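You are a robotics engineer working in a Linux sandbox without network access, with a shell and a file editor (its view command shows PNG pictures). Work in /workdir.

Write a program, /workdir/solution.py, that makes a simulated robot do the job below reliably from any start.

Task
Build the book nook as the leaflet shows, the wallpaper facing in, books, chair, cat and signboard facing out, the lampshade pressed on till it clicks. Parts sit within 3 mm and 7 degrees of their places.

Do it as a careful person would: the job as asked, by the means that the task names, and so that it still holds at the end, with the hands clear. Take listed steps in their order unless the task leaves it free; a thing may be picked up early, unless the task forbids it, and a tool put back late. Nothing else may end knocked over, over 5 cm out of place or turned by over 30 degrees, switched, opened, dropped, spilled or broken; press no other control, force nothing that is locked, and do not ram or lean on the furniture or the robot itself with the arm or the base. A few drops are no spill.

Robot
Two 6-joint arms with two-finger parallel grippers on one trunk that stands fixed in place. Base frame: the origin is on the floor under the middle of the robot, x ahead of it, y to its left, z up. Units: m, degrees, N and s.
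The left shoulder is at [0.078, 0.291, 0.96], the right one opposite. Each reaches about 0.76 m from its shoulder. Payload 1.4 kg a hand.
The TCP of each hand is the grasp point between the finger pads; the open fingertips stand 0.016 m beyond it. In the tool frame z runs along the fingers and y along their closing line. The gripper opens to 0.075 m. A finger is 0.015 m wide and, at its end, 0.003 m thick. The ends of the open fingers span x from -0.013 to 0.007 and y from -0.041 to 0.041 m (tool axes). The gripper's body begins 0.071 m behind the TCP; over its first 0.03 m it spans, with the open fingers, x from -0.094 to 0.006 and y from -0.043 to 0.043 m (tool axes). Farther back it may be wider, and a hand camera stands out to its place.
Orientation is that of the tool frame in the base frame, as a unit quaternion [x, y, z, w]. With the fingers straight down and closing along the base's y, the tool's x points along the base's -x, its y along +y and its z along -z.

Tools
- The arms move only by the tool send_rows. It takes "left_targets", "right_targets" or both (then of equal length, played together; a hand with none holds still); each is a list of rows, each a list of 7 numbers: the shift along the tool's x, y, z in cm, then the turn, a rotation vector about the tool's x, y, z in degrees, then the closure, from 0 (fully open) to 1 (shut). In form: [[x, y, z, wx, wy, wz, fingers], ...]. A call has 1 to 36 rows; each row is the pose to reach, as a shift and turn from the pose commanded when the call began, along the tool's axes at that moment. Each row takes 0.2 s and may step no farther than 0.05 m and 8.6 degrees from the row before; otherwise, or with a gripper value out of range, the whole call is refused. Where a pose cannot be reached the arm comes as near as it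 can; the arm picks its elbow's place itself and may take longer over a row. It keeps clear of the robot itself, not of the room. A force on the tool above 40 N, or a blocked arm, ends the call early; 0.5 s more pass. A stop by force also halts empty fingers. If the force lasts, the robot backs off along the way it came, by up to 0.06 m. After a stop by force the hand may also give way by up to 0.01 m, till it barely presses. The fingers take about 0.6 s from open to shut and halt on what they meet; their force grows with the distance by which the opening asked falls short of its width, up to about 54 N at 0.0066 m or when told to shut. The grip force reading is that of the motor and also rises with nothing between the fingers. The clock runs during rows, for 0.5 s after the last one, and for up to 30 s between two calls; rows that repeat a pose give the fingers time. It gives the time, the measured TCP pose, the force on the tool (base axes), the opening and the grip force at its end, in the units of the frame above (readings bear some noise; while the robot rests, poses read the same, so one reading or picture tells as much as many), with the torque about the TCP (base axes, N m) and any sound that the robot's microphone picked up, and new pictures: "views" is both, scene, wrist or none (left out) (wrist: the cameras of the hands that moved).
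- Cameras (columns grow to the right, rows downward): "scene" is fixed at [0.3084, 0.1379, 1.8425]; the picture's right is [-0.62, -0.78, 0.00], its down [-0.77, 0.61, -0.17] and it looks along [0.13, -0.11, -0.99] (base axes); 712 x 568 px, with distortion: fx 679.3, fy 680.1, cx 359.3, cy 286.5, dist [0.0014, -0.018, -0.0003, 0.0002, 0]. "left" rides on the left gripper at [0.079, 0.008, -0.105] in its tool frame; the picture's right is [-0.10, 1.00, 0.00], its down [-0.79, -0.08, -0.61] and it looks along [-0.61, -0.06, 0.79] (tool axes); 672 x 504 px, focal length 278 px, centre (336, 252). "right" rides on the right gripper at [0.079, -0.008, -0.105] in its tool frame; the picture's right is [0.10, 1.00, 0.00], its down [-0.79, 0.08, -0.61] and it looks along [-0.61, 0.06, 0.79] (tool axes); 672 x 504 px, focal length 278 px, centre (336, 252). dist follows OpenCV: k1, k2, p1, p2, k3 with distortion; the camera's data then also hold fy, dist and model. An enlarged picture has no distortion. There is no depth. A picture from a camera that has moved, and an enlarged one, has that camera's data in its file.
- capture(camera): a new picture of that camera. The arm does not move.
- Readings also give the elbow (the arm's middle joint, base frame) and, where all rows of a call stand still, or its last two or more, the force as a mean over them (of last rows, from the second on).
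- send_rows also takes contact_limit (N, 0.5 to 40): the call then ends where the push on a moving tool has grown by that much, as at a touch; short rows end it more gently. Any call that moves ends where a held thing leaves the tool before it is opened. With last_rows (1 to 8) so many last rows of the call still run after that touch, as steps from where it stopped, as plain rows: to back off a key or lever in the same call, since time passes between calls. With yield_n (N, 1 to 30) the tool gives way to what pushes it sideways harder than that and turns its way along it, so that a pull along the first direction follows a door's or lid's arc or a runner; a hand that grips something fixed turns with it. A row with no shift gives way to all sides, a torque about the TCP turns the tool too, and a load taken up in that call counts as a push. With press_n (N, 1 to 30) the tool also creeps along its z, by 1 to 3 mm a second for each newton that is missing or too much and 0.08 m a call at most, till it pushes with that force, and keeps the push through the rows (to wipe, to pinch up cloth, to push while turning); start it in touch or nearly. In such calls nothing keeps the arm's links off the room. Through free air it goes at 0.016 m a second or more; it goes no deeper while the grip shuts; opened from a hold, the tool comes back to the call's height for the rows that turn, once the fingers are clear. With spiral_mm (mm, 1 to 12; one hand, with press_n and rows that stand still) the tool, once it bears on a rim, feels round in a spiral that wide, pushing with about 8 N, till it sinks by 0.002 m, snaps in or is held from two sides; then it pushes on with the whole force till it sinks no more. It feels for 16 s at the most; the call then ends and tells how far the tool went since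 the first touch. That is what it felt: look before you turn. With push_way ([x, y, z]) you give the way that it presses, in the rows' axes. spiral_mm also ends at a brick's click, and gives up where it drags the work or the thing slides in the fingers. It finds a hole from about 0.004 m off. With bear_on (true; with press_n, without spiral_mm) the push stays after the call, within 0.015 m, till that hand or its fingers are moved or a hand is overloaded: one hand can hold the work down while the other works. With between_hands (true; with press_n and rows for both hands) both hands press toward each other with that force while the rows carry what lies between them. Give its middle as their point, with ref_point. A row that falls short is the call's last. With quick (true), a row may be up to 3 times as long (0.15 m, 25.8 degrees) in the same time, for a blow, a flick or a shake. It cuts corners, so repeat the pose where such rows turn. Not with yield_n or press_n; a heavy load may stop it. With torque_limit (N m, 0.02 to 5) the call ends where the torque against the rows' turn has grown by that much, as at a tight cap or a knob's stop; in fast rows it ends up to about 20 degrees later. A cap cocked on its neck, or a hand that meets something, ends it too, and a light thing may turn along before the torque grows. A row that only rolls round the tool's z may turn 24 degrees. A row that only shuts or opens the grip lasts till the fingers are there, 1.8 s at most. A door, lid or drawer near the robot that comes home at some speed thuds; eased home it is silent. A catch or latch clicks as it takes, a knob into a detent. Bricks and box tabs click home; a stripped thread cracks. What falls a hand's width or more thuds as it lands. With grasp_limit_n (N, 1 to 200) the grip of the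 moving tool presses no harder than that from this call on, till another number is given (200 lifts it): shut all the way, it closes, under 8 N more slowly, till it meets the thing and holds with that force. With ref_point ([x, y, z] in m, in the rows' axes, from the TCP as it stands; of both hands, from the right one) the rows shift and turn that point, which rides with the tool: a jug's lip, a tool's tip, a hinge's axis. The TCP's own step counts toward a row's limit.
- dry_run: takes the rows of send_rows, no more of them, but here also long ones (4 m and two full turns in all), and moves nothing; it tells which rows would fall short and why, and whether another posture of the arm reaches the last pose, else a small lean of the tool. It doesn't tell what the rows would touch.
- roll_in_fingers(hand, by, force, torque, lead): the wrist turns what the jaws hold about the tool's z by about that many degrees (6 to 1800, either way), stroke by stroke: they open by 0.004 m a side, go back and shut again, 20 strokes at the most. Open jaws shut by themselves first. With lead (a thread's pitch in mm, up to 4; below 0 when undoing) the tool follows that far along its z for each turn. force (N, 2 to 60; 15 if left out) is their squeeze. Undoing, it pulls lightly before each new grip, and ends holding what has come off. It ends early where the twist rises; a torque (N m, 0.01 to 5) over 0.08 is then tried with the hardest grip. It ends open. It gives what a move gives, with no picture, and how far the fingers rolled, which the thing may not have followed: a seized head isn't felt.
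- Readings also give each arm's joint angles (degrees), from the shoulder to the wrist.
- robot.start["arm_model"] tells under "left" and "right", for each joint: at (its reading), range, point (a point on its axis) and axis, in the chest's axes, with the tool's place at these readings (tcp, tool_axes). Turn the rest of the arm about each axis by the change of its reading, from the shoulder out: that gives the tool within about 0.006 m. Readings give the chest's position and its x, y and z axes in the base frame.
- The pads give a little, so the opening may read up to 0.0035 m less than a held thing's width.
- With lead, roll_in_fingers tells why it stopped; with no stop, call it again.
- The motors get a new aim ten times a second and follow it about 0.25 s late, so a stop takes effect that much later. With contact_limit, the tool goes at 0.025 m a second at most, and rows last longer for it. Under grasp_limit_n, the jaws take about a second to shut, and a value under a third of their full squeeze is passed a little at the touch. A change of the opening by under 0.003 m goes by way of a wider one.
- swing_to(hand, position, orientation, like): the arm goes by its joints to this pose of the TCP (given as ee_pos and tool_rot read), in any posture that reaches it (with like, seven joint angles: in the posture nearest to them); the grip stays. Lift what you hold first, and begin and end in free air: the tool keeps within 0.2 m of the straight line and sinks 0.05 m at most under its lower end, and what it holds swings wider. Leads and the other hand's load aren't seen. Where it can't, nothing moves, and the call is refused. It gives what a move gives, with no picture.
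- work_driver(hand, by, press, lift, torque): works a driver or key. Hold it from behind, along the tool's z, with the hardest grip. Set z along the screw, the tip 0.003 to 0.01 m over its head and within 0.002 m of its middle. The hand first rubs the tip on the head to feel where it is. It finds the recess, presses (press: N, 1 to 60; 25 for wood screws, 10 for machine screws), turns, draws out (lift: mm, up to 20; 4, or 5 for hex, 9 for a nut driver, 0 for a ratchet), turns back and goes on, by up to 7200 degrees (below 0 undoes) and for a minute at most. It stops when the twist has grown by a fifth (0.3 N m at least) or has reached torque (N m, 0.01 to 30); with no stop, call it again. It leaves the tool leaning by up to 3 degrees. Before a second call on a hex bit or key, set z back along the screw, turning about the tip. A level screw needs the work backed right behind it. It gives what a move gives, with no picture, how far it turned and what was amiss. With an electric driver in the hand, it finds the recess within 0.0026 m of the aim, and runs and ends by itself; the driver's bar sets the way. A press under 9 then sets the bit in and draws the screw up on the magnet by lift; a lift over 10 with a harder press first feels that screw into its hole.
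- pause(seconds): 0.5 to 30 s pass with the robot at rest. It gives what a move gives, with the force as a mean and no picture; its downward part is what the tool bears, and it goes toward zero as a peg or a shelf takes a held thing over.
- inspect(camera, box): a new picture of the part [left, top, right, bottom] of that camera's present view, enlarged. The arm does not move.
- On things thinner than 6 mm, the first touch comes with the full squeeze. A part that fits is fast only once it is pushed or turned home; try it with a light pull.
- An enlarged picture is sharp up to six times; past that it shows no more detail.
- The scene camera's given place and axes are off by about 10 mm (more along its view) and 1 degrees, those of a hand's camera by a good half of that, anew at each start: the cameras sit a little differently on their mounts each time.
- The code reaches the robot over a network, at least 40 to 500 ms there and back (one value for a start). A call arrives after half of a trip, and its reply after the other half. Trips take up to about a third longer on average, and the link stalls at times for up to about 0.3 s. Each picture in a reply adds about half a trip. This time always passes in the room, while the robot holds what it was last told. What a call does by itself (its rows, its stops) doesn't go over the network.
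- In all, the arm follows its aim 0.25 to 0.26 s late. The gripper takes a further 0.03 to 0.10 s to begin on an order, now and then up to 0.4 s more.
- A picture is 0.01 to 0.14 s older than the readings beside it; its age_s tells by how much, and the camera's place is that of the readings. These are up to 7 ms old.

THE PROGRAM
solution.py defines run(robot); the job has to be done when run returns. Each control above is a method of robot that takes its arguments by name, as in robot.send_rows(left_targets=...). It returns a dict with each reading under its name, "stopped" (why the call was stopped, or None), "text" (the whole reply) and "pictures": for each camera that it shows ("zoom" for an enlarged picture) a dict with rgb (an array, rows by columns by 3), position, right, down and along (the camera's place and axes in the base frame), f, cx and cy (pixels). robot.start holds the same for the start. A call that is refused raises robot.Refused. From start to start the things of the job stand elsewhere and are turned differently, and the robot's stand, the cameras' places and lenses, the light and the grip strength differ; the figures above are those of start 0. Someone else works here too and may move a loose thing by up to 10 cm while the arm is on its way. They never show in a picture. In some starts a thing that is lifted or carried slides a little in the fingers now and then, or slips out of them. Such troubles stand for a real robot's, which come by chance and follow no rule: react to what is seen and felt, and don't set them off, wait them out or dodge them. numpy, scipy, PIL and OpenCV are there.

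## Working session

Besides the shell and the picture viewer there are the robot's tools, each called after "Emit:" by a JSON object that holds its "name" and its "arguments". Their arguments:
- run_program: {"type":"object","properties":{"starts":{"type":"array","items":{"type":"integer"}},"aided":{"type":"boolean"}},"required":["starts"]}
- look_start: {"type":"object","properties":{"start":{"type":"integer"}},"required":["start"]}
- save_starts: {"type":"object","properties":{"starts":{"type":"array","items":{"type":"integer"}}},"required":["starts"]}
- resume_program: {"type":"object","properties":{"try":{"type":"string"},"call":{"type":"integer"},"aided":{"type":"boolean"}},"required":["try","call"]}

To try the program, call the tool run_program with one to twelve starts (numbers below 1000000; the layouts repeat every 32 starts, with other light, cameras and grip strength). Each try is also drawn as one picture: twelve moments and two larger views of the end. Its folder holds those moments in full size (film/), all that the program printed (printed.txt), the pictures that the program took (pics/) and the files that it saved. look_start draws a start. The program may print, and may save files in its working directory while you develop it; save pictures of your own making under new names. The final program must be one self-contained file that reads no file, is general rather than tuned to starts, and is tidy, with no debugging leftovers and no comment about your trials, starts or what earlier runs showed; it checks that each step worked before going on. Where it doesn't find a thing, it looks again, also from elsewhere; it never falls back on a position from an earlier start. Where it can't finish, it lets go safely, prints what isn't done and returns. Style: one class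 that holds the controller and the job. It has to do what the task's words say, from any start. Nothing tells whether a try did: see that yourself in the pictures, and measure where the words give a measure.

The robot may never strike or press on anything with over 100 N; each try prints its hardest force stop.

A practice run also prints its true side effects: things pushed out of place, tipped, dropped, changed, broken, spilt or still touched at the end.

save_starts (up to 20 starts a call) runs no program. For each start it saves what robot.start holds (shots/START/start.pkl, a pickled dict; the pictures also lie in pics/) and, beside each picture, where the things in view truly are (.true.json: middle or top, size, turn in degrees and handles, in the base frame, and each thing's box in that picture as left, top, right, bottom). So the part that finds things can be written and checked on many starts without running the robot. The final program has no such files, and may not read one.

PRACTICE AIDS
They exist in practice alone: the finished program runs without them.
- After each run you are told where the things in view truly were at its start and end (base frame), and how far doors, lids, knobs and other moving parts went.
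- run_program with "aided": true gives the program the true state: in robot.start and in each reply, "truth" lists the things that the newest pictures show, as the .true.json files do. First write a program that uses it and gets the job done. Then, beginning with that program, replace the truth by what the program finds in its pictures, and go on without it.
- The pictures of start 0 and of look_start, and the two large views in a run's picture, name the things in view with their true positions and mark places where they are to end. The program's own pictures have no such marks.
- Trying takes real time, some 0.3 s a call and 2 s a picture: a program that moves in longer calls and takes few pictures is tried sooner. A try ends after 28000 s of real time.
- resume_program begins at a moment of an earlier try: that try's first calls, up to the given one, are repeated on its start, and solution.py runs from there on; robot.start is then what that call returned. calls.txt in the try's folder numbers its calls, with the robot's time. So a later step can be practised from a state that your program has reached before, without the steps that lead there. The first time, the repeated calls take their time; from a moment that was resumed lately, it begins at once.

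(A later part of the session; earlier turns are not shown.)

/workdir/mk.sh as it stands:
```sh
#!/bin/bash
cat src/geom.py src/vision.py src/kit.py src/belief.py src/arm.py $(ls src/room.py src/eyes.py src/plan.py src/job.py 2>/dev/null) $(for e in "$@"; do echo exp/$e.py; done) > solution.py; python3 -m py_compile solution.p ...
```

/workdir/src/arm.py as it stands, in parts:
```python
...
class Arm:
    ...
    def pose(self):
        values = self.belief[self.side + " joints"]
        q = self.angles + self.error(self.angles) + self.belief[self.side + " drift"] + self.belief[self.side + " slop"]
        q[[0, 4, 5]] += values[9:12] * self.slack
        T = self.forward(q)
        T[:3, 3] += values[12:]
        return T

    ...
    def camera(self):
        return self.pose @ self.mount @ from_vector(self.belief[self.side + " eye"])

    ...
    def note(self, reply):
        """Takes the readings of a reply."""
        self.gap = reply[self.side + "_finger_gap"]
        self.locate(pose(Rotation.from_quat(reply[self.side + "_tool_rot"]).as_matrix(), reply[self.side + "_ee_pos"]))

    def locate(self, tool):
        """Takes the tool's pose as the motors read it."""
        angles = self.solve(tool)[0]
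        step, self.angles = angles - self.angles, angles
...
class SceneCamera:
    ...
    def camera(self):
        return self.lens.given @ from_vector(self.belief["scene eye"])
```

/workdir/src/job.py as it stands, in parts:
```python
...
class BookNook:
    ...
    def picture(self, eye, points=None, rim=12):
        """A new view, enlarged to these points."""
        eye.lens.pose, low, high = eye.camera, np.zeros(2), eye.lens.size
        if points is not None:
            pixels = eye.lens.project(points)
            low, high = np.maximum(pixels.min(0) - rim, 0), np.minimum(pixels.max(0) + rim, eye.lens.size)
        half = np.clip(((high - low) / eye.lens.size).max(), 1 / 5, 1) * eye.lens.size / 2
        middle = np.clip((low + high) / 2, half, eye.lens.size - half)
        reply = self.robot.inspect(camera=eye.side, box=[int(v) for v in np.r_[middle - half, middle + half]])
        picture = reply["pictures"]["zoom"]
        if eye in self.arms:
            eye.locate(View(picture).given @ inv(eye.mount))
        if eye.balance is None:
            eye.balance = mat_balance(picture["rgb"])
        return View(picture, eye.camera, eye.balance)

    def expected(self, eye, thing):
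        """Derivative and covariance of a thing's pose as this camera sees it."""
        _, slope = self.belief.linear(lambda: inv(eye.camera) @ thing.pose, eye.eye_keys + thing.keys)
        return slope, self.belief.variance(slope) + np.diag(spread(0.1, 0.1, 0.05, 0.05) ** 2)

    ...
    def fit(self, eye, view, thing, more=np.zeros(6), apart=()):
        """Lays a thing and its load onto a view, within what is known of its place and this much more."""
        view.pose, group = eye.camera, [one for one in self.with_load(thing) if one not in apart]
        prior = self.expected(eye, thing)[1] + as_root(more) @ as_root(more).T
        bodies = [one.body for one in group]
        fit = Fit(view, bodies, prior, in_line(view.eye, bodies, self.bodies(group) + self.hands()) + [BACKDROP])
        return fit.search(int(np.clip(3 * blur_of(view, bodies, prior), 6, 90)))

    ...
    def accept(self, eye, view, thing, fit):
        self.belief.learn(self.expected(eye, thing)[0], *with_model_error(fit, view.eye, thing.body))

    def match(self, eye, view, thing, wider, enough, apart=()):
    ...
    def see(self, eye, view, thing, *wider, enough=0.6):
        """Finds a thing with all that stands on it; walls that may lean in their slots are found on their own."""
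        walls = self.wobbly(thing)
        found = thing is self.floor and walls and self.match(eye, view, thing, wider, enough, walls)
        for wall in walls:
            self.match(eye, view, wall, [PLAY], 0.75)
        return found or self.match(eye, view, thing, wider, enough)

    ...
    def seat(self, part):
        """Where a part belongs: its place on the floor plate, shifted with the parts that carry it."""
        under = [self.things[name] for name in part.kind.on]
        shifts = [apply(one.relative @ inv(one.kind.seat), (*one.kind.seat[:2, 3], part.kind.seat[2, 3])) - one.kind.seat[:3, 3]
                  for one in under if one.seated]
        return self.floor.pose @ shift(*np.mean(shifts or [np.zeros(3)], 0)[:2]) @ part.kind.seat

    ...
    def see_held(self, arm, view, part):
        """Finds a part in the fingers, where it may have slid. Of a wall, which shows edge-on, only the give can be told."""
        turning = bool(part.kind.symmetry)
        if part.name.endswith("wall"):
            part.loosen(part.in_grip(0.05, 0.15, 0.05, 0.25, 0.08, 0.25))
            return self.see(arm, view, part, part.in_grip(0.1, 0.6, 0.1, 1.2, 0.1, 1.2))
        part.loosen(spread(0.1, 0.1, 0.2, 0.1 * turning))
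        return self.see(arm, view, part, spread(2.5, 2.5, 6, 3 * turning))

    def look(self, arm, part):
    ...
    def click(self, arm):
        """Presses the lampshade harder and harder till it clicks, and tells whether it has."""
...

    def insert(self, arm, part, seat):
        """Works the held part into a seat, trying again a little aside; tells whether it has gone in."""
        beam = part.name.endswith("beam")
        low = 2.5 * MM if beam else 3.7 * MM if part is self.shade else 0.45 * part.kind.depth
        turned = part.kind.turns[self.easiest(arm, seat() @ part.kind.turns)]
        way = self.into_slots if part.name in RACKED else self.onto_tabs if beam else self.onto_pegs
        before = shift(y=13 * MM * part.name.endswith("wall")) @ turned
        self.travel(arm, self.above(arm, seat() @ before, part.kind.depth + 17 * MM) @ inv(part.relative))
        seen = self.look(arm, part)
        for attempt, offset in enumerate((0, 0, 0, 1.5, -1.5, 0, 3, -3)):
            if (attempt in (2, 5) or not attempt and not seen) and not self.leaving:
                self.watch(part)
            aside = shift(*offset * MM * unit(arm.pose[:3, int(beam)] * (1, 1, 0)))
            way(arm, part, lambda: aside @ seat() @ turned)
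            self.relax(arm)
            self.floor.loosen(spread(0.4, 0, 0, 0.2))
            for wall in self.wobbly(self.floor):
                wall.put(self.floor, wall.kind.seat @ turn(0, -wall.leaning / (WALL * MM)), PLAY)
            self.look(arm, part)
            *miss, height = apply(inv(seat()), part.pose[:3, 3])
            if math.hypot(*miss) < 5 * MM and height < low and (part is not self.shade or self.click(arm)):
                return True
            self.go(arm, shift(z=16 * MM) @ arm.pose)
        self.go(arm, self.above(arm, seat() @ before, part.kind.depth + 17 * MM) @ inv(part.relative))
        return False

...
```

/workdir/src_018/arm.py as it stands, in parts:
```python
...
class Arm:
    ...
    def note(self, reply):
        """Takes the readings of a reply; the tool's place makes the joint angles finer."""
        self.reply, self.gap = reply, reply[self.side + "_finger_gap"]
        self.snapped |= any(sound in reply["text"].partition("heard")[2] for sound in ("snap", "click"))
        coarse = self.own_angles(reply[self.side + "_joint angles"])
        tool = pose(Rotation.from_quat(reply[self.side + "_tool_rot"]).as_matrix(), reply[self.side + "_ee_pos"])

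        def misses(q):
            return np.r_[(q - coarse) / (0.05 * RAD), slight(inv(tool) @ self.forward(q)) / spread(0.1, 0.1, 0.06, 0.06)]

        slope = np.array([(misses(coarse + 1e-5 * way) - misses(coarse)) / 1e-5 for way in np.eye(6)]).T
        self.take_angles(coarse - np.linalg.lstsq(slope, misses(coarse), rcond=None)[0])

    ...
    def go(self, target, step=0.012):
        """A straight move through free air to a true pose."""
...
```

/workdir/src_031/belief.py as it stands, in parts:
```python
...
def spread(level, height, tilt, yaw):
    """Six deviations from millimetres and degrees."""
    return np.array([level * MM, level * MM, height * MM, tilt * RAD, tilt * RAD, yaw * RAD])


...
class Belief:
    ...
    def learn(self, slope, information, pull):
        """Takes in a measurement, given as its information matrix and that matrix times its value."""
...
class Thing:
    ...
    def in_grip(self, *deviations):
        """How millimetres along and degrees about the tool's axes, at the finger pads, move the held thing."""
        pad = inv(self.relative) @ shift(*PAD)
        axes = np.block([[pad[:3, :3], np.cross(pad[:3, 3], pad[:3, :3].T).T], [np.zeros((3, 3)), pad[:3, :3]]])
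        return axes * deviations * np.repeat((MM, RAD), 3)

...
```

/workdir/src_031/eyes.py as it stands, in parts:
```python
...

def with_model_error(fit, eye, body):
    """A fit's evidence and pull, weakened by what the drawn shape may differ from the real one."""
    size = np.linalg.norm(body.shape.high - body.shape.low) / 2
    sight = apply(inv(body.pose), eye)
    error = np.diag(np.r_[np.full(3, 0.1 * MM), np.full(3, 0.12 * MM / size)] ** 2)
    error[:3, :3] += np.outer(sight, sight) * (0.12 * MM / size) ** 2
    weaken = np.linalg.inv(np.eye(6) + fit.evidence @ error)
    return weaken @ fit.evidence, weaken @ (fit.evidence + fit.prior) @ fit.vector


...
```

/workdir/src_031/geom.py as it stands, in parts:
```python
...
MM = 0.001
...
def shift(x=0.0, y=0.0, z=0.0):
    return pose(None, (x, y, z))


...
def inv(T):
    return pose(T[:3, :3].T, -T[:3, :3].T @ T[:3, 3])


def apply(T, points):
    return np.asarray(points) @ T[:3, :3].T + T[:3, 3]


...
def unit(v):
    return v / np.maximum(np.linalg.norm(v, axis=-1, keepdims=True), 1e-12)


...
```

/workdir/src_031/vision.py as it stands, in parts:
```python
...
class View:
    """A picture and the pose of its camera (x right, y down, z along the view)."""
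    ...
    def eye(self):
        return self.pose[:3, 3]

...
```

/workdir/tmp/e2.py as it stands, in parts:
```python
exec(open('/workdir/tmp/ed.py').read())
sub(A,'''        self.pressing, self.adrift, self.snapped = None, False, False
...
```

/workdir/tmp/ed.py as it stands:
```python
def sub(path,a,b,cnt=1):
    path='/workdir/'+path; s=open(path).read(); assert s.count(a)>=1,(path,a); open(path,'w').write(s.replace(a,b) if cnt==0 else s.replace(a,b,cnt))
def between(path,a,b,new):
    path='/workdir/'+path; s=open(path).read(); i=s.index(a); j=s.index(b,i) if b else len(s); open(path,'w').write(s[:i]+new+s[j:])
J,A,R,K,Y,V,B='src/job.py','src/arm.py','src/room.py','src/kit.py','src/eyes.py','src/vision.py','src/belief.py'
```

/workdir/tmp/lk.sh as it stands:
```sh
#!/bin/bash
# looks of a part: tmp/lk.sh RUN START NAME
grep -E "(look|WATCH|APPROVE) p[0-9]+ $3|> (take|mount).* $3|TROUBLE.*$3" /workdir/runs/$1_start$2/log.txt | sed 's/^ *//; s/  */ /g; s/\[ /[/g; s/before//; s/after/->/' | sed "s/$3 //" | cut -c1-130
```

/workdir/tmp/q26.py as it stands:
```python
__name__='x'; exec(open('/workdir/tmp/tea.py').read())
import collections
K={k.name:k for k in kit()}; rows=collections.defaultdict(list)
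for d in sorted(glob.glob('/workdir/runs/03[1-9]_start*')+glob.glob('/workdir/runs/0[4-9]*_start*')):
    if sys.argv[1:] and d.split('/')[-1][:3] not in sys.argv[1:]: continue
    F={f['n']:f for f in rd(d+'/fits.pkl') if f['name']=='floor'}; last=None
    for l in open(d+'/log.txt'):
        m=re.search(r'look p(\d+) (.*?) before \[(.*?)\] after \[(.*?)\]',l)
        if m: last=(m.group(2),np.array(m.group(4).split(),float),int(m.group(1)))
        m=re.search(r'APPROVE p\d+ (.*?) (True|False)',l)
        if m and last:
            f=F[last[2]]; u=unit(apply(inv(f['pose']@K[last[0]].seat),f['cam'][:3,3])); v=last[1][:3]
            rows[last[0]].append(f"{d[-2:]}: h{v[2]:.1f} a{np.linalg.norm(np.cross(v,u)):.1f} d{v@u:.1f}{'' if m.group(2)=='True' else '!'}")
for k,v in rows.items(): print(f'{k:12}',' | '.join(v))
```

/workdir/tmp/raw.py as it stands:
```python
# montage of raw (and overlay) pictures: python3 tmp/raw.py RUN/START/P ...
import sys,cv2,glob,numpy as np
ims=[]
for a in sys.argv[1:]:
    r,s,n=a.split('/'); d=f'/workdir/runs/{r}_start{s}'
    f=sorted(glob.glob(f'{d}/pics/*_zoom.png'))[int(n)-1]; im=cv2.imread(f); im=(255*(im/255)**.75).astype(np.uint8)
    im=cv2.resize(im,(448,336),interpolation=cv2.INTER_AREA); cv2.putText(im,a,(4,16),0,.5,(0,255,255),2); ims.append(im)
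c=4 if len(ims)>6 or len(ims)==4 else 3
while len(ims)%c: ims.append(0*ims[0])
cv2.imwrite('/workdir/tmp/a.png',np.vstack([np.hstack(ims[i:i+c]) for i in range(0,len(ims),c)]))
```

```bash
cd /workdir; cat > tmp/e3.py <<'EOF'
exec(open('/workdir/tmp/ed.py').read())
sub(J,'''        if eye in self.arms:
            eye.locate(View(picture).given @ inv(eye.mount))
''','')
sub(A,'''        self.locate(pose(Rotation.from_quat(reply[self.side + "_tool_rot"]).as_matrix(), reply[self.side + "_ee_pos"]))

    def locate(self, tool):
        """Takes the tool's pose as the motors read it."""
''','''        tool = pose(Rotation.from_quat(reply[self.side + "_tool_rot"]).as_matrix(), reply[self.side + "_ee_pos"])
''')
between(J,'''            *miss, height = apply(inv(seat()), part.pose[:3, 3])
''','''            self.go(arm, shift(z=16 * MM) @ arm.pose)
''','''            if self.short_of(arm, part, seat()) < 0.3 * part.kind.depth + (0.2 * attempt + 2.4 * (part is self.shade)) * MM:
                if part is not self.shade or self.click(arm):
                    return True
''')
sub(J,'''        low = 2.5 * MM if beam else 3.7 * MM if part is self.shade else 0.45 * part.kind.depth
''','')
sub(J,'''    def insert(self, arm, part, seat):''','''    def short_of(self, arm, part, seat):
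        """How far the held part is from a seat: above it, or beside it as the hand's camera sees it."""
        miss, sight = part.pose[:3, 3] - seat[:3, 3], unit(part.pose[:3, 3] - arm.camera[:3, 3])
        return max(miss[2], 0.85 * np.linalg.norm(np.cross(miss, sight)))

    def insert(self, arm, part, seat):''')
sub(J,'''        return self.see(arm, view, part, spread(2.5, 2.5, 6, 3 * turning))
''','''        sliding = part.in_grip(0.8, 0.4, 0.8, 2, 6, 2)
        return self.see(arm, view, part, np.c_[sliding, spread(0, 2.5, 0, 0), spread(0, 0, 0, 3 * turning)])
''')
sub(J,'''        self.belief.learn(self.expected(eye, thing)[0], *with_model_error(fit, view.eye, thing.body))
''','''        """Learns from a fit. A hand's camera always sees the held part alike, so its size there counts for little."""
        error = (0.4 if thing.parent is eye else 0.12) * MM
        self.belief.learn(self.expected(eye, thing)[0], *with_model_error(fit, view.eye, thing.body, error))
''')
sub(Y,'''def with_model_error(fit, eye, body):''','''def with_model_error(fit, eye, body, size_error):''')
sub(Y,'''np.outer(sight, sight) * (0.12 * MM / size) ** 2''','''np.outer(sight, sight) * (size_error / size) ** 2''')
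EOF
python3 tmp/e3.py; ./mk.sh dbg; sed -n '/def note/,/def lead/p' src/arm.py; tmp/lk.sh 032 74 "back beam"; tmp/lk.sh 032 74 "front beam"
```

```text
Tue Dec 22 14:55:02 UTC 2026
    def note(self, reply):
        """Takes the readings of a reply."""
        self.gap = reply[self.side + "_finger_gap"]
        tool = pose(Rotation.from_quat(reply[self.side + "_tool_rot"]).as_matrix(), reply[self.side + "_ee_pos"])
        angles = self.solve(tool)[0]
        step, self.angles = angles - self.angles, angles
        self.slack = np.clip(self.slack + step[[0, 4, 5]] / (0.1 * RAD), -1, 1)
        for key, kept, size in zip(self.keys[1:], lasting(step), (DRIFT, SLOP)):
            self.belief.fade(key, kept, size * np.sqrt(1 - kept ** 2))

    def lead(self, q, coming_from):
> take left lean 15 head 180 skew 0 [393.3 0.7 740. 85.4] t184 c84 cpu24
> take left lean 15 head 180 skew 0 [549.5 399.8 740.1 179.9] t938 c535 cpu69
> mount gap 22.7 in hand [-0.3 -0.3 -21.5 23.6 -0.6 178.4] t948 c542 cpu70
look p210  [0.2 1.8 27.9 0.8 1.3 0.2] -> [-0.5 2.7 28.7 0.9 1.5 0.1] 
look p211  [-3.6 -0.5 17.3 -0.8 -3.3 0.1] -> [-3.5 0.7 17. -0.5 -3.3 0.2] 
look p212  [-2.9 -1. 5.9 0.9 1.1 -0.2] -> [-2.2 0.8 6.2 1.4 1.7 -0.2] 
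look p213  [-3.3 -0.1 17.8 -0.6 -3.7 0.1] -> [-3.6 1.2 17.6 -0.4 -3.4 0.1] 
look p214  [0.6 0.3 8.4 0.7 -0.3 0.2] -> [-1.1 2.2 8.8 1. -0.1 0.3] 
WATCH p214  [-1. 2.2 24.8 1.1 -0.2 0.3] -> [-1. 2.2 24.8 1.1 -0.2 0.3]
look p215  [2.7 1.5 19. -0.5 4.2 -0.1] -> [4.6 2.5 19.7 -0.2 4.5 -0.2] 
look p216  [4.2 0.5 16.5 -1. 4.4 -0.1] -> [4.7 1.1 15.8 -0.8 4.4 -0. ] 
look p217  [-1.8 2. 8.5 1.1 -0.1 0.2] -> [2.4 3.3 8.9 1.3 0. 0.1] 
look p218  [-3.9 2.2 19.4 -0.6 -3.7 0.2] -> [-6.2 3.4 19. -0.6 -3.7 0.2] 
look p219  [-6.5 1.1 17.7 -0.8 -3.6 0.1] -> [-6.5 2.5 17.7 -0.5 -3.8 0.1] 
look p220  [2. 1.6 8.3 0.8 -0.6 0. ] -> [-1.5 3.7 8.8 1.1 -0.3 0.2] 
look p221  [4.6 -0.2 19. -0.5 4.3 0.3] -> [7.6 0.8 19.8 -0.3 4.6 0.2] 
look p222  [5.4 -1. 16.6 -0.7 4.3 -0.1] -> [6.8 -0.2 16.1 -0.7 4.4 -0.2] 
look p223  [5.9 -1.5 16.8 -0.7 4.3 -0.2] -> [6.1 -0.1 16.7 -0.4 4.4 -0.1] 
look p224  [-3. -1.4 4. 0.8 0.8 -0.2] -> [1.2 0.3 4.7 1.2 2.3 -0.2] 
WATCH p225  [1.5 0.8 22.4 1.4 2.2 -0.3] -> [2. 0.9 22.7 1. 2.6 -0.6]
look p226  [-4.6 0.4 17.4 -0.8 -3.4 0.2] -> [-7.2 1.5 15.8 -0.6 -3.2 0.4] 
look p227  [-6.4 0.1 17.7 -0.9 -3.6 0.3] -> [-5.8 1. 17.5 -0.6 -3.6 0.2] 
look p228  [0.3 0.4 7.6 0.7 -0.4 0.2] -> [-1.8 2.3 8.3 1. -0.1 0.5] 
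look p229  [2.9 3.3 18.6 -0.2 4.4 0.2] -> [4.3 4.7 19.3 0. 4.6 0.1] 
look p230  [-1. 4.3 8.4 0.8 0. 0.1] -> [1.9 5.4 9.2 1. 0.1 0. ] 
look p231  [-3.8 -1.9 17.7 -0.4 -3.8 0.1] -> [-5. -1. 16.9 -0.3 -3.9 0.2] 
look p232  [-4.8 -2.6 17.6 -0.9 -3.7 0. ] -> [-4.6 -1.6 17.3 -0.7 -3.7 -0. ] 
look p233  [1.5 -3.3 0.3 0.4 -0.3 -0.1] -> [0.7 -0.9 0.3 0.4 -0. 0. ] 
APPROVE p234 True [0.5 -1.1 -0. 0.4 -0.1 0. ]
> take left lean 7.5 head 180 skew 0 [335.7 26.8 740.1 82.9] t156 c70 cpu23
> take left lean 7.5 head 180 skew 0 [397.8 459.4 740.1 -149.8] t1159 c633 cpu86
> mount gap 22.5 in hand [-2.6 -0.4 -20.8 12.3 -2.3 179.4] t1172 c641 cpu87
look p238  [1.4 0.5 22.1 1.5 2.9 0.2] -> [2.2 0.9 22.6 1.4 3. 0.2] 
look p239  [-2.4 0.4 18.7 -0.7 -3.4 -0.2] -> [-2.5 1.2 18.6 -0.9 -3.3 -0.2] 
look p240  [1.3 1.1 8.1 0.8 -0.4 0.1] -> [0.8 3. 7.9 0.7 -0.1 0.2] 
look p241  [-2.9 0.2 18.4 -0.7 -3.6 0.3] -> [-1.8 1. 18.9 -0.7 -3.5 0.1] 
look p242  [2.5 0.7 7.9 0.9 -0.7 0.1] -> [2.7 1.9 8. 0.9 -0.2 0.2] 
WATCH p242  [2.7 2.4 25.9 1.1 -0.4 0.2] -> [2.7 2.4 25.9 1.1 -0.4 0.2]
look p243  [-1.7 0.9 19.5 -0.6 -3.5 0.2] -> [-1.3 1.7 19.6 -0.7 -3.2 0.1] 
look p244  [-3. 1.3 18.3 -0.7 -3.4 0.2] -> [-2.6 2.1 18.1 -0.3 -3.5 0.1] 
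look p245  [-3.7 1. 18.8 -0.6 -3.3 0.1] -> [-3. 1.9 18.8 -0.7 -3. 0. ] 
look p246  [1.8 1.5 8.1 0.8 -0.9 0.2] -> [2.7 2.5 7.9 1. -0.5 0.2] 
look p247  [-2.8 1.5 18.2 -0.6 -3.5 0.3] -> [-2.9 2.6 18.4 -0.6 -3.2 0.2] 
look p248  [1.2 1.4 8.2 0.7 -0.6 0.2] -> [-0.4 3.2 8.2 0.9 -0.6 0.2] 
look p249  [-2.8 -2.3 18. -0.8 -3.6 0.2] -> [-1.1 -1.7 18.3 -0.7 -3.3 0.1] 
look p250  [-3.4 -1.8 16.9 -0.9 -3.2 0.2] -> [-2.7 -1.3 17. -0.7 -3.1 0.1] 
look p251  [1. -2.4 -0.6 0.1 -0.1 -0.2] -> [0.5 -0.7 0.1 0.3 -0. -0.2] 
APPROVE p252 True [0.26 -0.47 -0.03 0.1 -0.22 -0.22]
```

Emit:
{"name": "run_program", "arguments": {"starts": [66,69,67]}}

```text
start 66: the program ran to its end; ended at 1221 s after 652 calls; force stops 0; side effects: none; picture: runs/033_start66/film.png
truly, at the start (base frame, m): model floor middle [0.553, 0.094, 0.75], turned -90.0 degrees; model bookshelf middle [0.43, -0.129, 0.757], turned 89.0 degrees; model bookshelf middle [0.708, -0.309, 0.757], turned -84.0 degrees; model bookshelf middle [0.462, -0.246, 0.757], turned 7.0 degrees; model armchair middle [0.408, -0.308, 0.761], turned 158.0 degrees; model pot plant middle [0.385, -0.176, 0.752], turned -89.0 degrees; model lamp stand middle [0.373, -0.134, 0.773], turned 154.0 degrees; model footstool middle [0.445, -0.196, 0.747], turned 56.0 degrees; model table leg middle [0.566, -0.057, 0.754], turned 15.0 degrees; model table disc middle [0.68, -0.038, 0.747], turned -155.0 degrees; model teapot middle [0.57, -0.109, 0.748], turned 130.0 degrees; model window wall middle [0.661, 0.318, 0.809], turned -71.0 degrees; model picture wall middle [0.622, 0.305, 0.813], turned -71.0 degrees; model clock wall middle [0.582, 0.292, 0.813], turned -71.0 degrees; model signboard middle [0.49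, 0.449, 0.762], turned -92.0 degrees; model railing middle [0.487, 0.343, 0.762], turned -92.0 degrees
truly, at the end (base frame, m): model floor middle [0.44, 0.03, 0.75], turned -79.0 degrees; model bookshelf middle [0.474, 0.076, 0.772], turned -78.0 degrees; model bookshelf middle [0.474, 0.076, 0.802], turned -79.0 degrees; model bookshelf middle [0.474, 0.076, 0.832], turned -79.0 degrees; model armchair middle [0.457, 0.014, 0.776], turned -79.0 degrees; model pot plant middle [0.473, 0.076, 0.857], turned -127.0 degrees; model lamp stand middle [0.491, -0.017, 0.788], turned 150.0 degrees; model footstool middle [0.416, 0.005, 0.762], turned 21.0 degrees; model table disc middle [0.426, 0.056, 0.786], turned -174.0 degrees; model teapot middle [0.426, 0.056, 0.796], turned -79.0 degrees; model window wall middle [0.499, 0.041, 0.81], turned -79.0 degrees; model picture wall middle [0.425, 0.104, 0.814], turned 11.0 degrees; model clock wall middle [0.597, 0.248, 0.814], turned -46.0 degrees; model signboard middle [0.49, 0.449, 0.762], turned -92.0 degrees; model railing middle [0.388, -0.019, 0.763], turned -79.0 degrees; model cat middle [0.385, 0.071, 0.771], turned -78.0 degrees
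Trouble: the clock wall is out of reach
Trouble: the clock wall is out of reach
Trouble: the clock wall is out of reach
Trouble: the clock wall is out of reach
Trouble: the clock wall is out of reach
Trouble: the clock wall is out of reach
Trouble: the clock wall is out of reach
Trouble: the clock wall is out of reach
Trouble: the clock wall is out of reach
Not done: clock wall, back beam, front beam, signboard.
seated 15

start 69: the program ran to its end; ended at 1060 s after 510 calls; force stops 0; side effects: none; picture: runs/033_start69/film.png
truly, at the start (base frame, m): model floor middle [0.51, 0.029, 0.75], turned -89.0 degrees; model bookshelf middle [0.355, -0.194, 0.757], turned 151.0 degrees; model bookshelf middle [0.534, -0.112, 0.757], turned -142.0 degrees; model bookshelf middle [0.58, -0.225, 0.757], turned -11.0 degrees; model armchair middle [0.553, -0.338, 0.761], turned 113.0 degrees; model pot plant middle [0.691, -0.386, 0.752], turned -141.0 degrees; model lamp stand middle [0.654, -0.274, 0.773], turned -98.0 degrees; model footstool middle [0.387, -0.329, 0.747], turned -47.0 degrees; model table leg middle [0.441, -0.179, 0.754], turned -138.0 degrees; model table disc middle [0.438, -0.25, 0.747], turned -177.0 degrees; model teapot middle [0.578, -0.271, 0.748], turned -162.0 degrees; model window wall middle [0.561, 0.259, 0.809], turned -73.0 degrees; model picture wall middle [0.521, 0.247, 0.813], turned -73.0 degrees; model clock wall middle [0.48, 0.235, 0.813], turned -73.0 degrees; model signboard middle [0.393, 0.363, 0.762], turned -97.0 degrees; model railing middle [0.38, 0.258, 0.762], turned -97.0 degrees
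truly, at the end (base frame, m): model floor middle [0.384, 0.043, 0.75], turned -101.0 degrees; model bookshelf middle [0.434, 0.071, 0.772], turned -101.0 degrees; model bookshelf middle [0.434, 0.071, 0.802], turned -100.0 degrees; model bookshelf middle [0.434, 0.071, 0.832], turned -99.0 degrees; model armchair middle [0.394, 0.02, 0.776], turned -101.0 degrees; model pot plant middle [0.435, 0.071, 0.857], turned -106.0 degrees; model lamp stand middle [0.415, -0.02, 0.788], turned -65.0 degrees; model footstool middle [0.353, 0.028, 0.762], turned 107.0 degrees; model table leg middle [0.382, 0.072, 0.769], turned 4.0 degrees; model table disc middle [0.383, 0.072, 0.786], turned -37.0 degrees; model teapot middle [0.428, 0.249, 0.748], turned -121.0 degrees; model window wall middle [0.561, 0.259, 0.809], turned -73.0 degrees; model picture wall middle [0.521, 0.247, 0.813], turned -73.0 degrees; model clock wall middle [0.48, 0.235, 0.813], turned -73.0 degrees; model signboard middle [0.393, 0.363, 0.762], turned -97.0 degrees; model railing middle [0.38, 0.258, 0.762], turned -97.0 degrees
Trouble: the green shelf is not where it was
Trouble: the teapot does not go into its seat
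Trouble: the teapot is not in its seat
Trouble: the teapot is not where it was
Trouble: the teapot is not where it was
Trouble: the teapot is not where it was
Trouble: the teapot is not where it was
Trouble: the teapot is not where it was
Trouble: the teapot is not where it was
Trouble: the teapot is not where it was
Not done: teapot, railing, cat, window wall, picture wall, clock wall, back beam, front beam, signboard.
seated 10

start 67: the program ran to its end; ended at 1258 s after 618 calls; force stops 0; side effects: none; picture: runs/033_start67/film.png
truly, at the start (base frame, m): model floor middle [0.477, 0.1, 0.75], turned -179.0 degrees; model bookshelf middle [0.474, -0.067, 0.757], turned -17.0 degrees; model bookshelf middle [0.416, -0.155, 0.757], turned -95.0 degrees; model bookshelf middle [0.308, -0.284, 0.757], turned 78.0 degrees; model armchair middle [0.341, -0.161, 0.761], turned -56.0 degrees; model pot plant middle [0.566, -0.046, 0.752], turned -138.0 degrees; model lamp stand middle [0.27, -0.102, 0.773], turned 2.0 degrees; model footstool middle [0.389, -0.094, 0.747], turned -132.0 degrees; model table leg middle [0.542, -0.11, 0.754], turned -16.0 degrees; model table disc middle [0.505, -0.304, 0.747], turned -46.0 degrees; model teapot middle [0.608, 0.017, 0.748], turned 125.0 degrees; model window wall middle [0.518, 0.323, 0.809], turned -78.0 degrees; model picture wall middle [0.477, 0.314, 0.813], turned -78.0 degrees; model clock wall middle [0.436, 0.306, 0.813], turned -78.0 degrees; model signboard middle [0.332, 0.373, 0.762], turned -91.0 degrees; model railing middle [0.33, 0.267, 0.762], turned -91.0 degrees
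truly, at the end (base frame, m): model floor middle [0.384, 0.062, 0.75], turned 92.0 degrees; model bookshelf middle [0.342, 0.022, 0.772], turned 92.0 degrees; model bookshelf middle [0.342, 0.022, 0.802], turned 94.0 degrees; model bookshelf middle [0.342, 0.022, 0.832], turned 95.0 degrees; model armchair middle [0.369, 0.082, 0.776], turned 92.0 degrees; model pot plant middle [0.342, 0.022, 0.857], turned -117.0 degrees; model lamp stand middle [0.34, 0.116, 0.788], turned 50.0 degrees; model footstool middle [0.411, 0.083, 0.762], turned -9.0 degrees; model table leg middle [0.392, 0.035, 0.769], turned -178.0 degrees; model table disc middle [0.393, 0.035, 0.786], turned -117.0 degrees; model teapot middle [0.393, 0.035, 0.796], turned 92.0 degrees; model window wall middle [0.324, 0.061, 0.81], turned 92.0 degrees; model picture wall middle [0.387, -0.013, 0.814], turned -178.0 degrees; model clock wall middle [0.382, 0.137, 0.814], turned 2.0 degrees; model signboard middle [0.429, 0.064, 0.892], turned 92.0 degrees; model railing middle [0.443, 0.102, 0.763], turned 92.0 degrees
The book nook is built.
seated 19
```

```bash
cd /workdir; python3 tmp/sum.py 033; python3 tmp/q26.py 033; tmp/lk.sh 033 69 teapot | cut -c1-200; tmp/lk.sh 033 66 teapot;  tmp/lk.sh 033 67 teapot
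```

```text
66 stow front | stow back | slide floor@91 | red she:4 | green s:3 | blue sh:4 | watch | pot pla:3 | lamp st:3 | watch | watch | lampsha:13 | stow armchair | armchai:4 | footsto:4 | watch | watch | table l:7 | watch | watch | table d:17 | stow teapot | teapot:3 | railing:4 | cat:3 | slide wall@524 | window :5 | watch | picture:9 | slide wall@628 | !clock wall is out of reach c642 p232 | !clock wall is out of reach c645 p233 | !clock wall is out of reach c646 p234 | !clock wall is out of reach c647 p235 | !clock wall is out of reach c648 p236 | !clock wall is out of reach c649 p237 | !clock wall is out of reach c650 p238 | !clock wall is out of reach c651 p239 | !clock wall is out of reach c652 p240 | END t1213 c652 p240 cpu84 ['cl
67 stow front | stow back | slide floor@94 | red she:5 | green s:3 | blue sh:3 | pot pla:3 | lamp st:4 | lampsha:3 | stow armchair | armchai:4 | footsto:3 | watch | table l:5 | table d:3 | teapot:4 | railing:3 | cat:3 | window :3 | picture:3 | clock w:3 | watch | watch | back be:18 | front b:3 | RIGHT | signboa:3 | END t1258 c618 p222 cpu76 []
69 stow front | stow back | slide floor@96 | watch | red she:3 | !green shelf is not where it was c142 p65 | green s:3 | blue sh:3 | watch | pot pla:5 | lamp st:3 | lampsha:3 | stow armchair | armchai:3 | watch | footsto:3 | table l:3 | table d:3 | watch | watch | stow teapot | !teapot does not go into its seat c416 p164 | !teapot is not in its seat c450 p177 | teapot:6 NOT [ 0.  0.  0.  0. -0.  0.] | !teapot is not where it was c460 p181 | !teapot is not where it was c468 p185 | !teapot is not where it was c476 p189 | !teapot is not where it was c484 p193 | !teapot is not where it was c492 p197 | !teapot is not where it was c501 p201 | !teapot is not where it was c509 p205 | END t1060 c510 p205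 cpu85 ['te
red shelf    66: h1.0 a1.1 d0.7 | 67: h-0.3 a0.7 d-0.2 | 69: h0.2 a0.3 d0.1
green shelf  66: h0.0 a0.1 d0.3 | 67: h-0.3 a0.6 d-0.1 | 69: h0.1 a0.1 d0.2
blue shelf   66: h0.5 a0.4 d1.7 | 67: h-0.2 a0.6 d0.2 | 69: h0.1 a0.1 d0.3
pot plant    66: h0.4 a0.3 d0.6 | 67: h0.8 a0.6 d0.7 | 69: h-0.8 a0.9 d-0.0
lamp stand   66: h-0.5 a0.5 d-0.2 | 67: h-0.6 a0.4 d-0.5 | 69: h0.5 a0.2 d0.7
lampshade    66: h-0.3 a0.9 d0.4 | 67: h2.6 a2.5 d1.1 | 69: h3.4 a3.4 d1.3
armchair     66: h-0.1 a0.3 d-0.7 | 67: h-0.4 a0.2 d-0.4 | 69: h0.1 a0.7 d-0.3
footstool    66: h-0.4 a0.1 d-0.7 | 67: h-0.1 a0.3 d0.1 | 69: h0.2 a0.3 d0.3
table leg    66: h0.2 a0.5 d-0.6 | 67: h0.4 a0.4 d0.3 | 69: h-0.4 a0.7 d-0.8
table disc   66: h1.1 a0.3 d3.7 | 67: h-0.3 a0.8 d-0.5 | 69: h0.1 a0.9 d-0.3
teapot       66: h0.1 a0.7 d0.2 | 67: h0.3 a0.3 d0.2 | 69: h0.6 a0.6 d0.5!
railing      66: h0.6 a0.4 d0.8 | 67: h-0.1 a0.4 d-0.1
cat          66: h0.3 a0.2 d0.2 | 67: h0.0 a0.2 d-0.1
window wall  66: h-0.2 a0.6 d0.3 | 67: h0.3 a0.2 d0.4
picture wall 66: h0.4 a0.7 d0.0 | 67: h-0.0 a0.4 d0.2
clock wall   67: h-1.5 a0.8 d-1.4
back beam    67: h-0.1 a3.3 d-4.5
front beam   67: h0.2 a0.6 d0.7
signboard    67: h0.5 a0.1 d0.6
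> take right lean 30 head 135 skew 0 [593.2 -272.5 739.9 -161.5] t681 c340 cpu46
> mount gap 14.9 in hand [-3.8 -0. -19.8 -35.9 14.2 -131.3] t700 c349 cpu46
look p143  [-0.1 0.9 23.3 2.9 2. 0. ] -> [1.1 0.1 21. 2.7 1.5 0.2] 
look p144  [-1.2 0.4 9.8 0.9 1.5 -0. ] -> [-0.7 0.8 9.9 1. 1.3 -0.1] 
look p145  [-0.5 -0.2 3.9 0.2 0.3 0.1] -> [-0.8 -0.6 3.7 0.2 0.3 -0. ] UNSEEN
look p146  [-0.7 -0. 10.2 0.7 1.4 0.1] -> [-0.5 -0.1 10.4 0.7 1.2 0.1] 
look p147  [-1.5 1.1 4.1 0.2 0.3 0. ] -> [-0.4 0.1 3.9 0.2 0.2 0. ] UNSEEN
WATCH p148  [-1.2 0.5 20.4 0.2 0.3 0. ] -> [-1.1 0.4 20.4 0.2 0.3 0. ]
look p149  [-1. -0.2 11.6 0.8 1.5 0. ] -> [-1.3 0.2 11.6 0.7 1.5 -0. ] 
look p150  [-1.3 0.8 4.1 0.3 0.4 0.1] -> [-1. 0.5 3.7 0.3 0.4 0.1] UNSEEN
look p151  [-0.9 -0. 11. 0.9 1.7 -0.1] -> [-0.7 -0.1 10.6 0.8 1.5 -0.2] 
look p152  [2.1 -1.2 9.4 1. 1.5 -0.1] -> [1.9 -0.7 9.8 1. 1.5 -0.2] 
look p153  [-0.7 0.5 4.2 0.4 0.3 0.1] -> [-0.7 0.2 3.9 0.4 0.3 0.1] UNSEEN
look p154  [-1.7 -0.4 8.9 0.6 1.3 0.2] -> [-1.3 0. 9.1 0.6 1.2 0.1] UNSEEN
look p155  [-3. 2.2 4.5 0.4 0.4 -0. ] -> [-1.1 1.3 3.9 0.4 0.4 -0. ] UNSEEN
WATCH p155  [-1.7 1.3 20.1 0.5 0.6 -0. ] -> [-1.7 1.3 20.1 0.5 0.6 -0. ]
look p156  [-2.3 -0.1 12.2 0.7 1.5 0.2] -> [-3.6 1.4 11.7 0.7 1.3 0.1] 
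look p157  [0.1 -0.1 10.1 0.9 1.5 0.2] -> [-0.7 -0.6 10.3 0.9 1.7 0.2] 
look p158  [-1.5 0.3 4.2 0.2 0.1 0.2] -> [-1. 0.4 3.7 0.3 0.1 0.2] UNSEEN
look p159  [2. -2. 9.5 0.8 1.5 -0.2] -> [2.3 -2. 9. 0.7 1.4 -0.2] 
look p160  [0.4 -1. 3.7 0.3 0.3 0.2] -> [0.7 -1.4 3.6 0.2 0.2 0.2] UNSEEN
look p161  [-1.6 2.2 8.5 0.6 1.1 0. ] -> [-1.6 2.5 9. 0.7 1. 0. ] 
look p162  [-3.4 4.1 4.3 0.4 0.5 0. ] -> [-3.5 3.6 4. 0.4 0.4 0.1] UNSEEN
!! TROUBLE the does not go into its seat t811 c416 p164
> take left lean 0 head 330 skew 0 [342.2 -85.1 739.9 -89.9] t829 c421 cpu60
> mount gap 15.1 in hand [1.1 -0.3 -21.4 0. -0.8 31.1] t844 c429 cpu61
look p170  [-0.4 -1.1 22.4 0.6 -0.3 0.1] -> [1. -2.2 22.2 0.4 0.1 0.4] 
look p171  [2.2 1.4 12.1 1.7 -1.2 0.1] -> [4. 0.7 12.1 -1.7 -9. 1.7] 
look p172  [-0. -0.2 10.2 1.6 -0.9 0.2] -> [0.2 -0.5 10.1 1.7 -0.8 0.1] UNSEEN
look p173  [1.7 -1.4 1.8 -0.1 -0.3 -0.1] -> [-0.2 -0.1 1.4 3.7 6.5 -2.1] 
look p174  [0.7 -0.4 8.4 1.3 -0.9 -0.1] -> [1.3 -1.2 8.2 1.3 -0.9 -0.2] UNSEEN
look p175  [0.7 -0.4 0.5 0.1 -0. -0. ] -> [0.3 0.5 0.6 0.2 0.1 -0.1] UNSEEN
!! TROUBLE the is not in its seat t879 c450 p177
APPROVE p177 False [0. 0. 0. 0. -0. 0.]
> take left lean 43 head 135 skew 0 [437.3 247.9 739.9 -121.2] t901 c458 cpu68
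!! TROUBLE the is not where it was t908 c460 p181
> take left lean 43 head 135 skew 0 [440.4 250.6 739.9 -120.6] t925 c466 cpu71
!! TROUBLE the is not where it was t930 c468 p185
> take left lean 43 head 135 skew 0 [440.1 251.5 739.9 -120.6] t947 c474 cpu73
!! TROUBLE the is not where it was t951 c476 p189
> take left lean 47 head 135 skew 0 [440.6 248.6 739.9 -120.7] t970 c482 cpu76
!! TROUBLE the is not where it was t976 c484 p193
> take left lean 43 head 135 skew 0 [440.5 248.9 739.9 -120.8] t995 c490 cpu79
!! TROUBLE the is not where it was t1001 c492 p197
> take left lean 43 head 135 skew 0 [438. 248.5 739.9 -120.2] t1021 c499 cpu82
!! TROUBLE the is not where it was t1029 c501 p201
> take left lean 47 head 135 skew 0 [439.9 250.8 739.9 -120.3] t1047 c507 cpu85
!! TROUBLE the is not where it was t1052 c509 p205
> take right lean 22.5 head 225 skew 0 [565.7 -116.1 739.9 128.9] t845 c443 cpu58
> take right lean 37.5 head 150 skew 0 [547.1 -111. 740. -150. ] t872 c458 cpu59
> mount gap 15.2 in hand [-4.7 0. -19.5 -49.6 14.9 -142.7] t883 c465 cpu59
look p177  [-0. 0.1 21.3 0.7 3.1 -0.3] -> [2.2 -0.4 20. 0.7 2.4 -0.3] 
look p178  [-0.2 0.7 8.8 1.6 0.9 0.2] -> [0.5 0.9 9. 1.6 0.7 0.1] 
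look p179  [-0.2 -1.1 0.2 -0.1 -0.1 -0.1] -> [-0.2 -0.7 0.1 -0.2 -0.1 -0.3] UNSEEN
APPROVE p180 True [-0.34 0.28 0.05 0.14 -0.17 -0.36]
> take left lean 47 head 180 skew 0 [599.3 28.1 739.9 125.4] t645 c346 cpu43
> mount gap 14.8 in hand [-6.6 -0.1 -18.2 -72.1 0. -163.9] t674 c355 cpu43
look p144  [1.1 0.5 20. 0.4 -1.1 0.3] -> [2.4 1.4 19.3 0.4 -1.5 0.1] 
look p145  [1.9 1.7 7.9 1.5 -0.9 0.1] -> [1.6 1.4 8.2 1.4 -0.8 -0. ] 
look p146  [0.8 0.5 8.7 1.2 -0.7 -0. ] -> [0.8 0.4 8.6 1.1 -0.8 -0.1] 
look p147  [-0.3 0.1 0.9 0.4 -0.1 0.2] -> [0.19 0.01 0.34 0.48 -0.16 0.27] UNSEEN
APPROVE p149 True [0.15 0.28 0. 0.02 -0.41 -0.23]
```

```bash
cd /workdir; cat tmp/p.py; python3 tmp/raw.py 033/69/141 033/69/142 033/69/143 033/69/145 033/69/148 033/69/169 033/69/170 033/69/173 033/69/175
```

```text
# montage of overlay pictures: python3 tmp/p.py RUN 33/168 36/48 ...
import sys,cv2,numpy as np
run=sys.argv[1]; ims=[]
for a in sys.argv[2:]:
    s,n=a.split('/'); im=cv2.resize(cv2.imread(f'/workdir/runs/{run}_start{s}/p{int(n):03d}.jpg'),(560,420),interpolation=cv2.INTER_AREA); cv2.putText(im,a,(4,16),0,.55,(0,255,255),2); ims.append(im)
c=3 if len(ims)>4 or len(ims)==3 else 2
while len(ims)%c: ims.append(0*ims[0])
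cv2.imwrite('/workdir/tmp/a.png',np.vstack([np.hstack(ims[i:i+c]) for i in range(0,len(ims),c)]))
```

View /workdir/tmp/a.png

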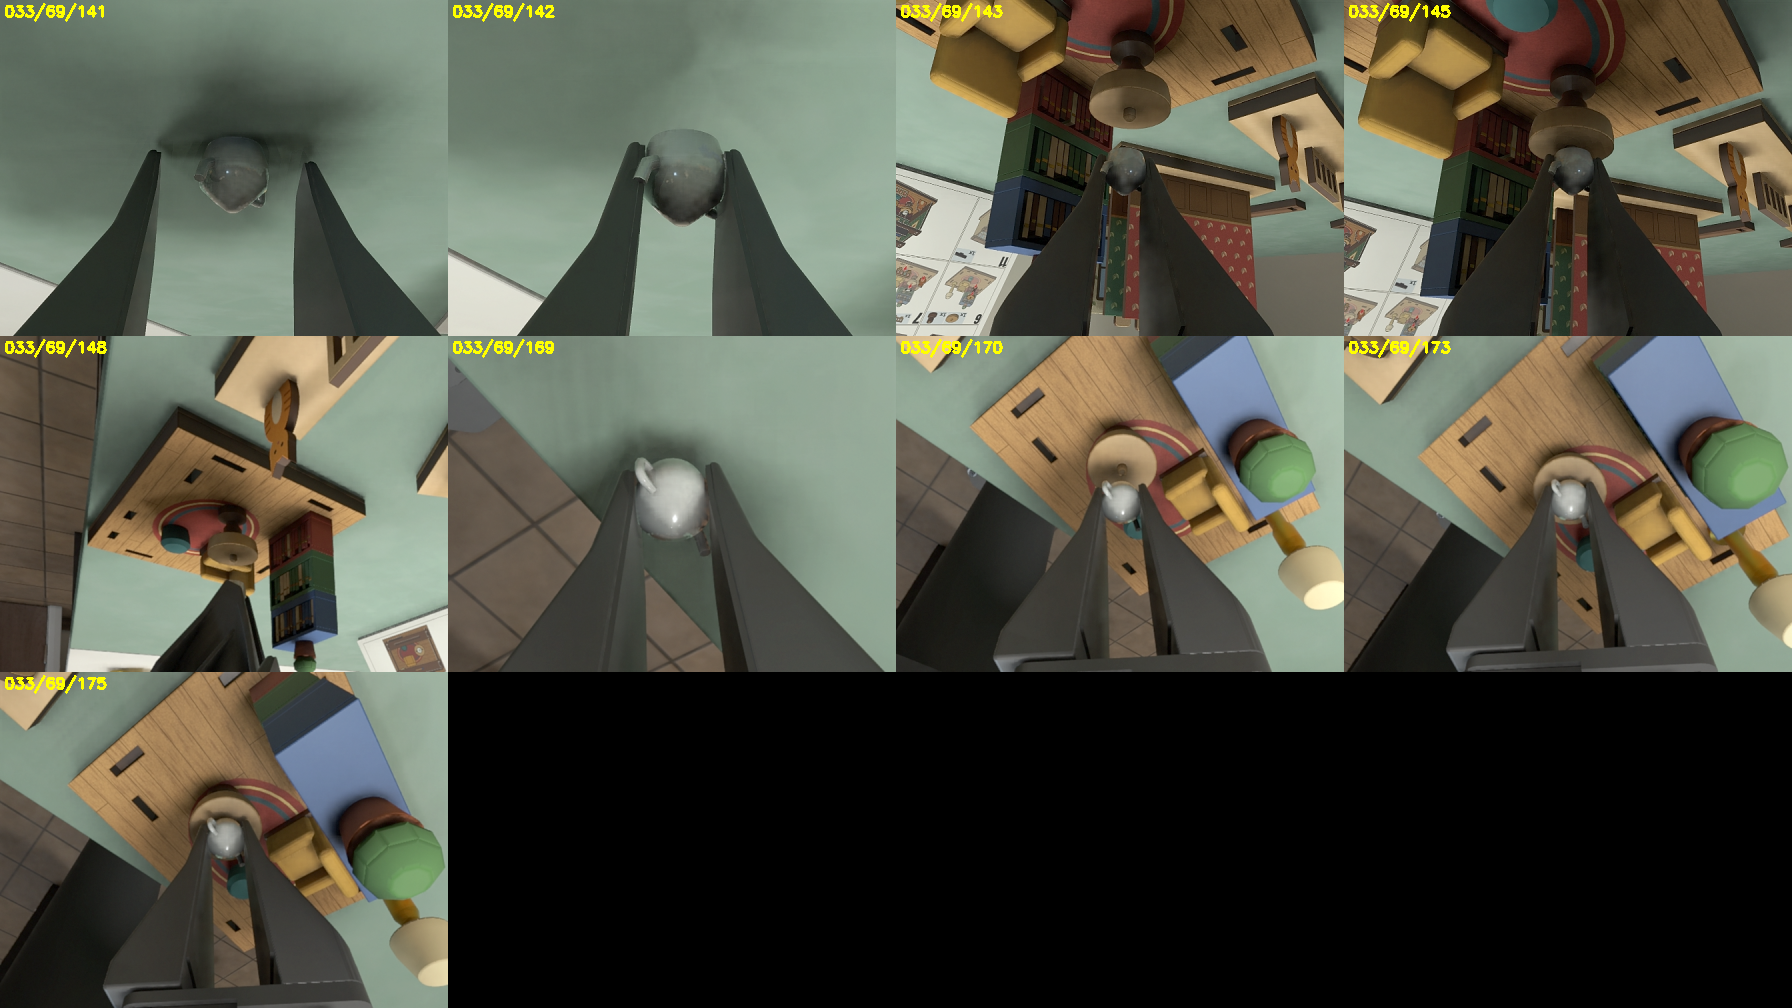

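```bash
cd /workdir && ls && wc -l src/*.py && python3 tmp/raw.py 033/69/175 033/69/176 033/69/177 033/69/178
```

```text
__pycache__
exp
mk.sh
pics
runs
shots
solution.py
src
src_018
src_026
src_027
src_031
start0
tmp
   208 src/arm.py
   133 src/belief.py
   174 src/eyes.py
    93 src/geom.py
  1118 src/job.py
   272 src/kit.py
   246 src/room.py
   296 src/vision.py
  2540 total
```

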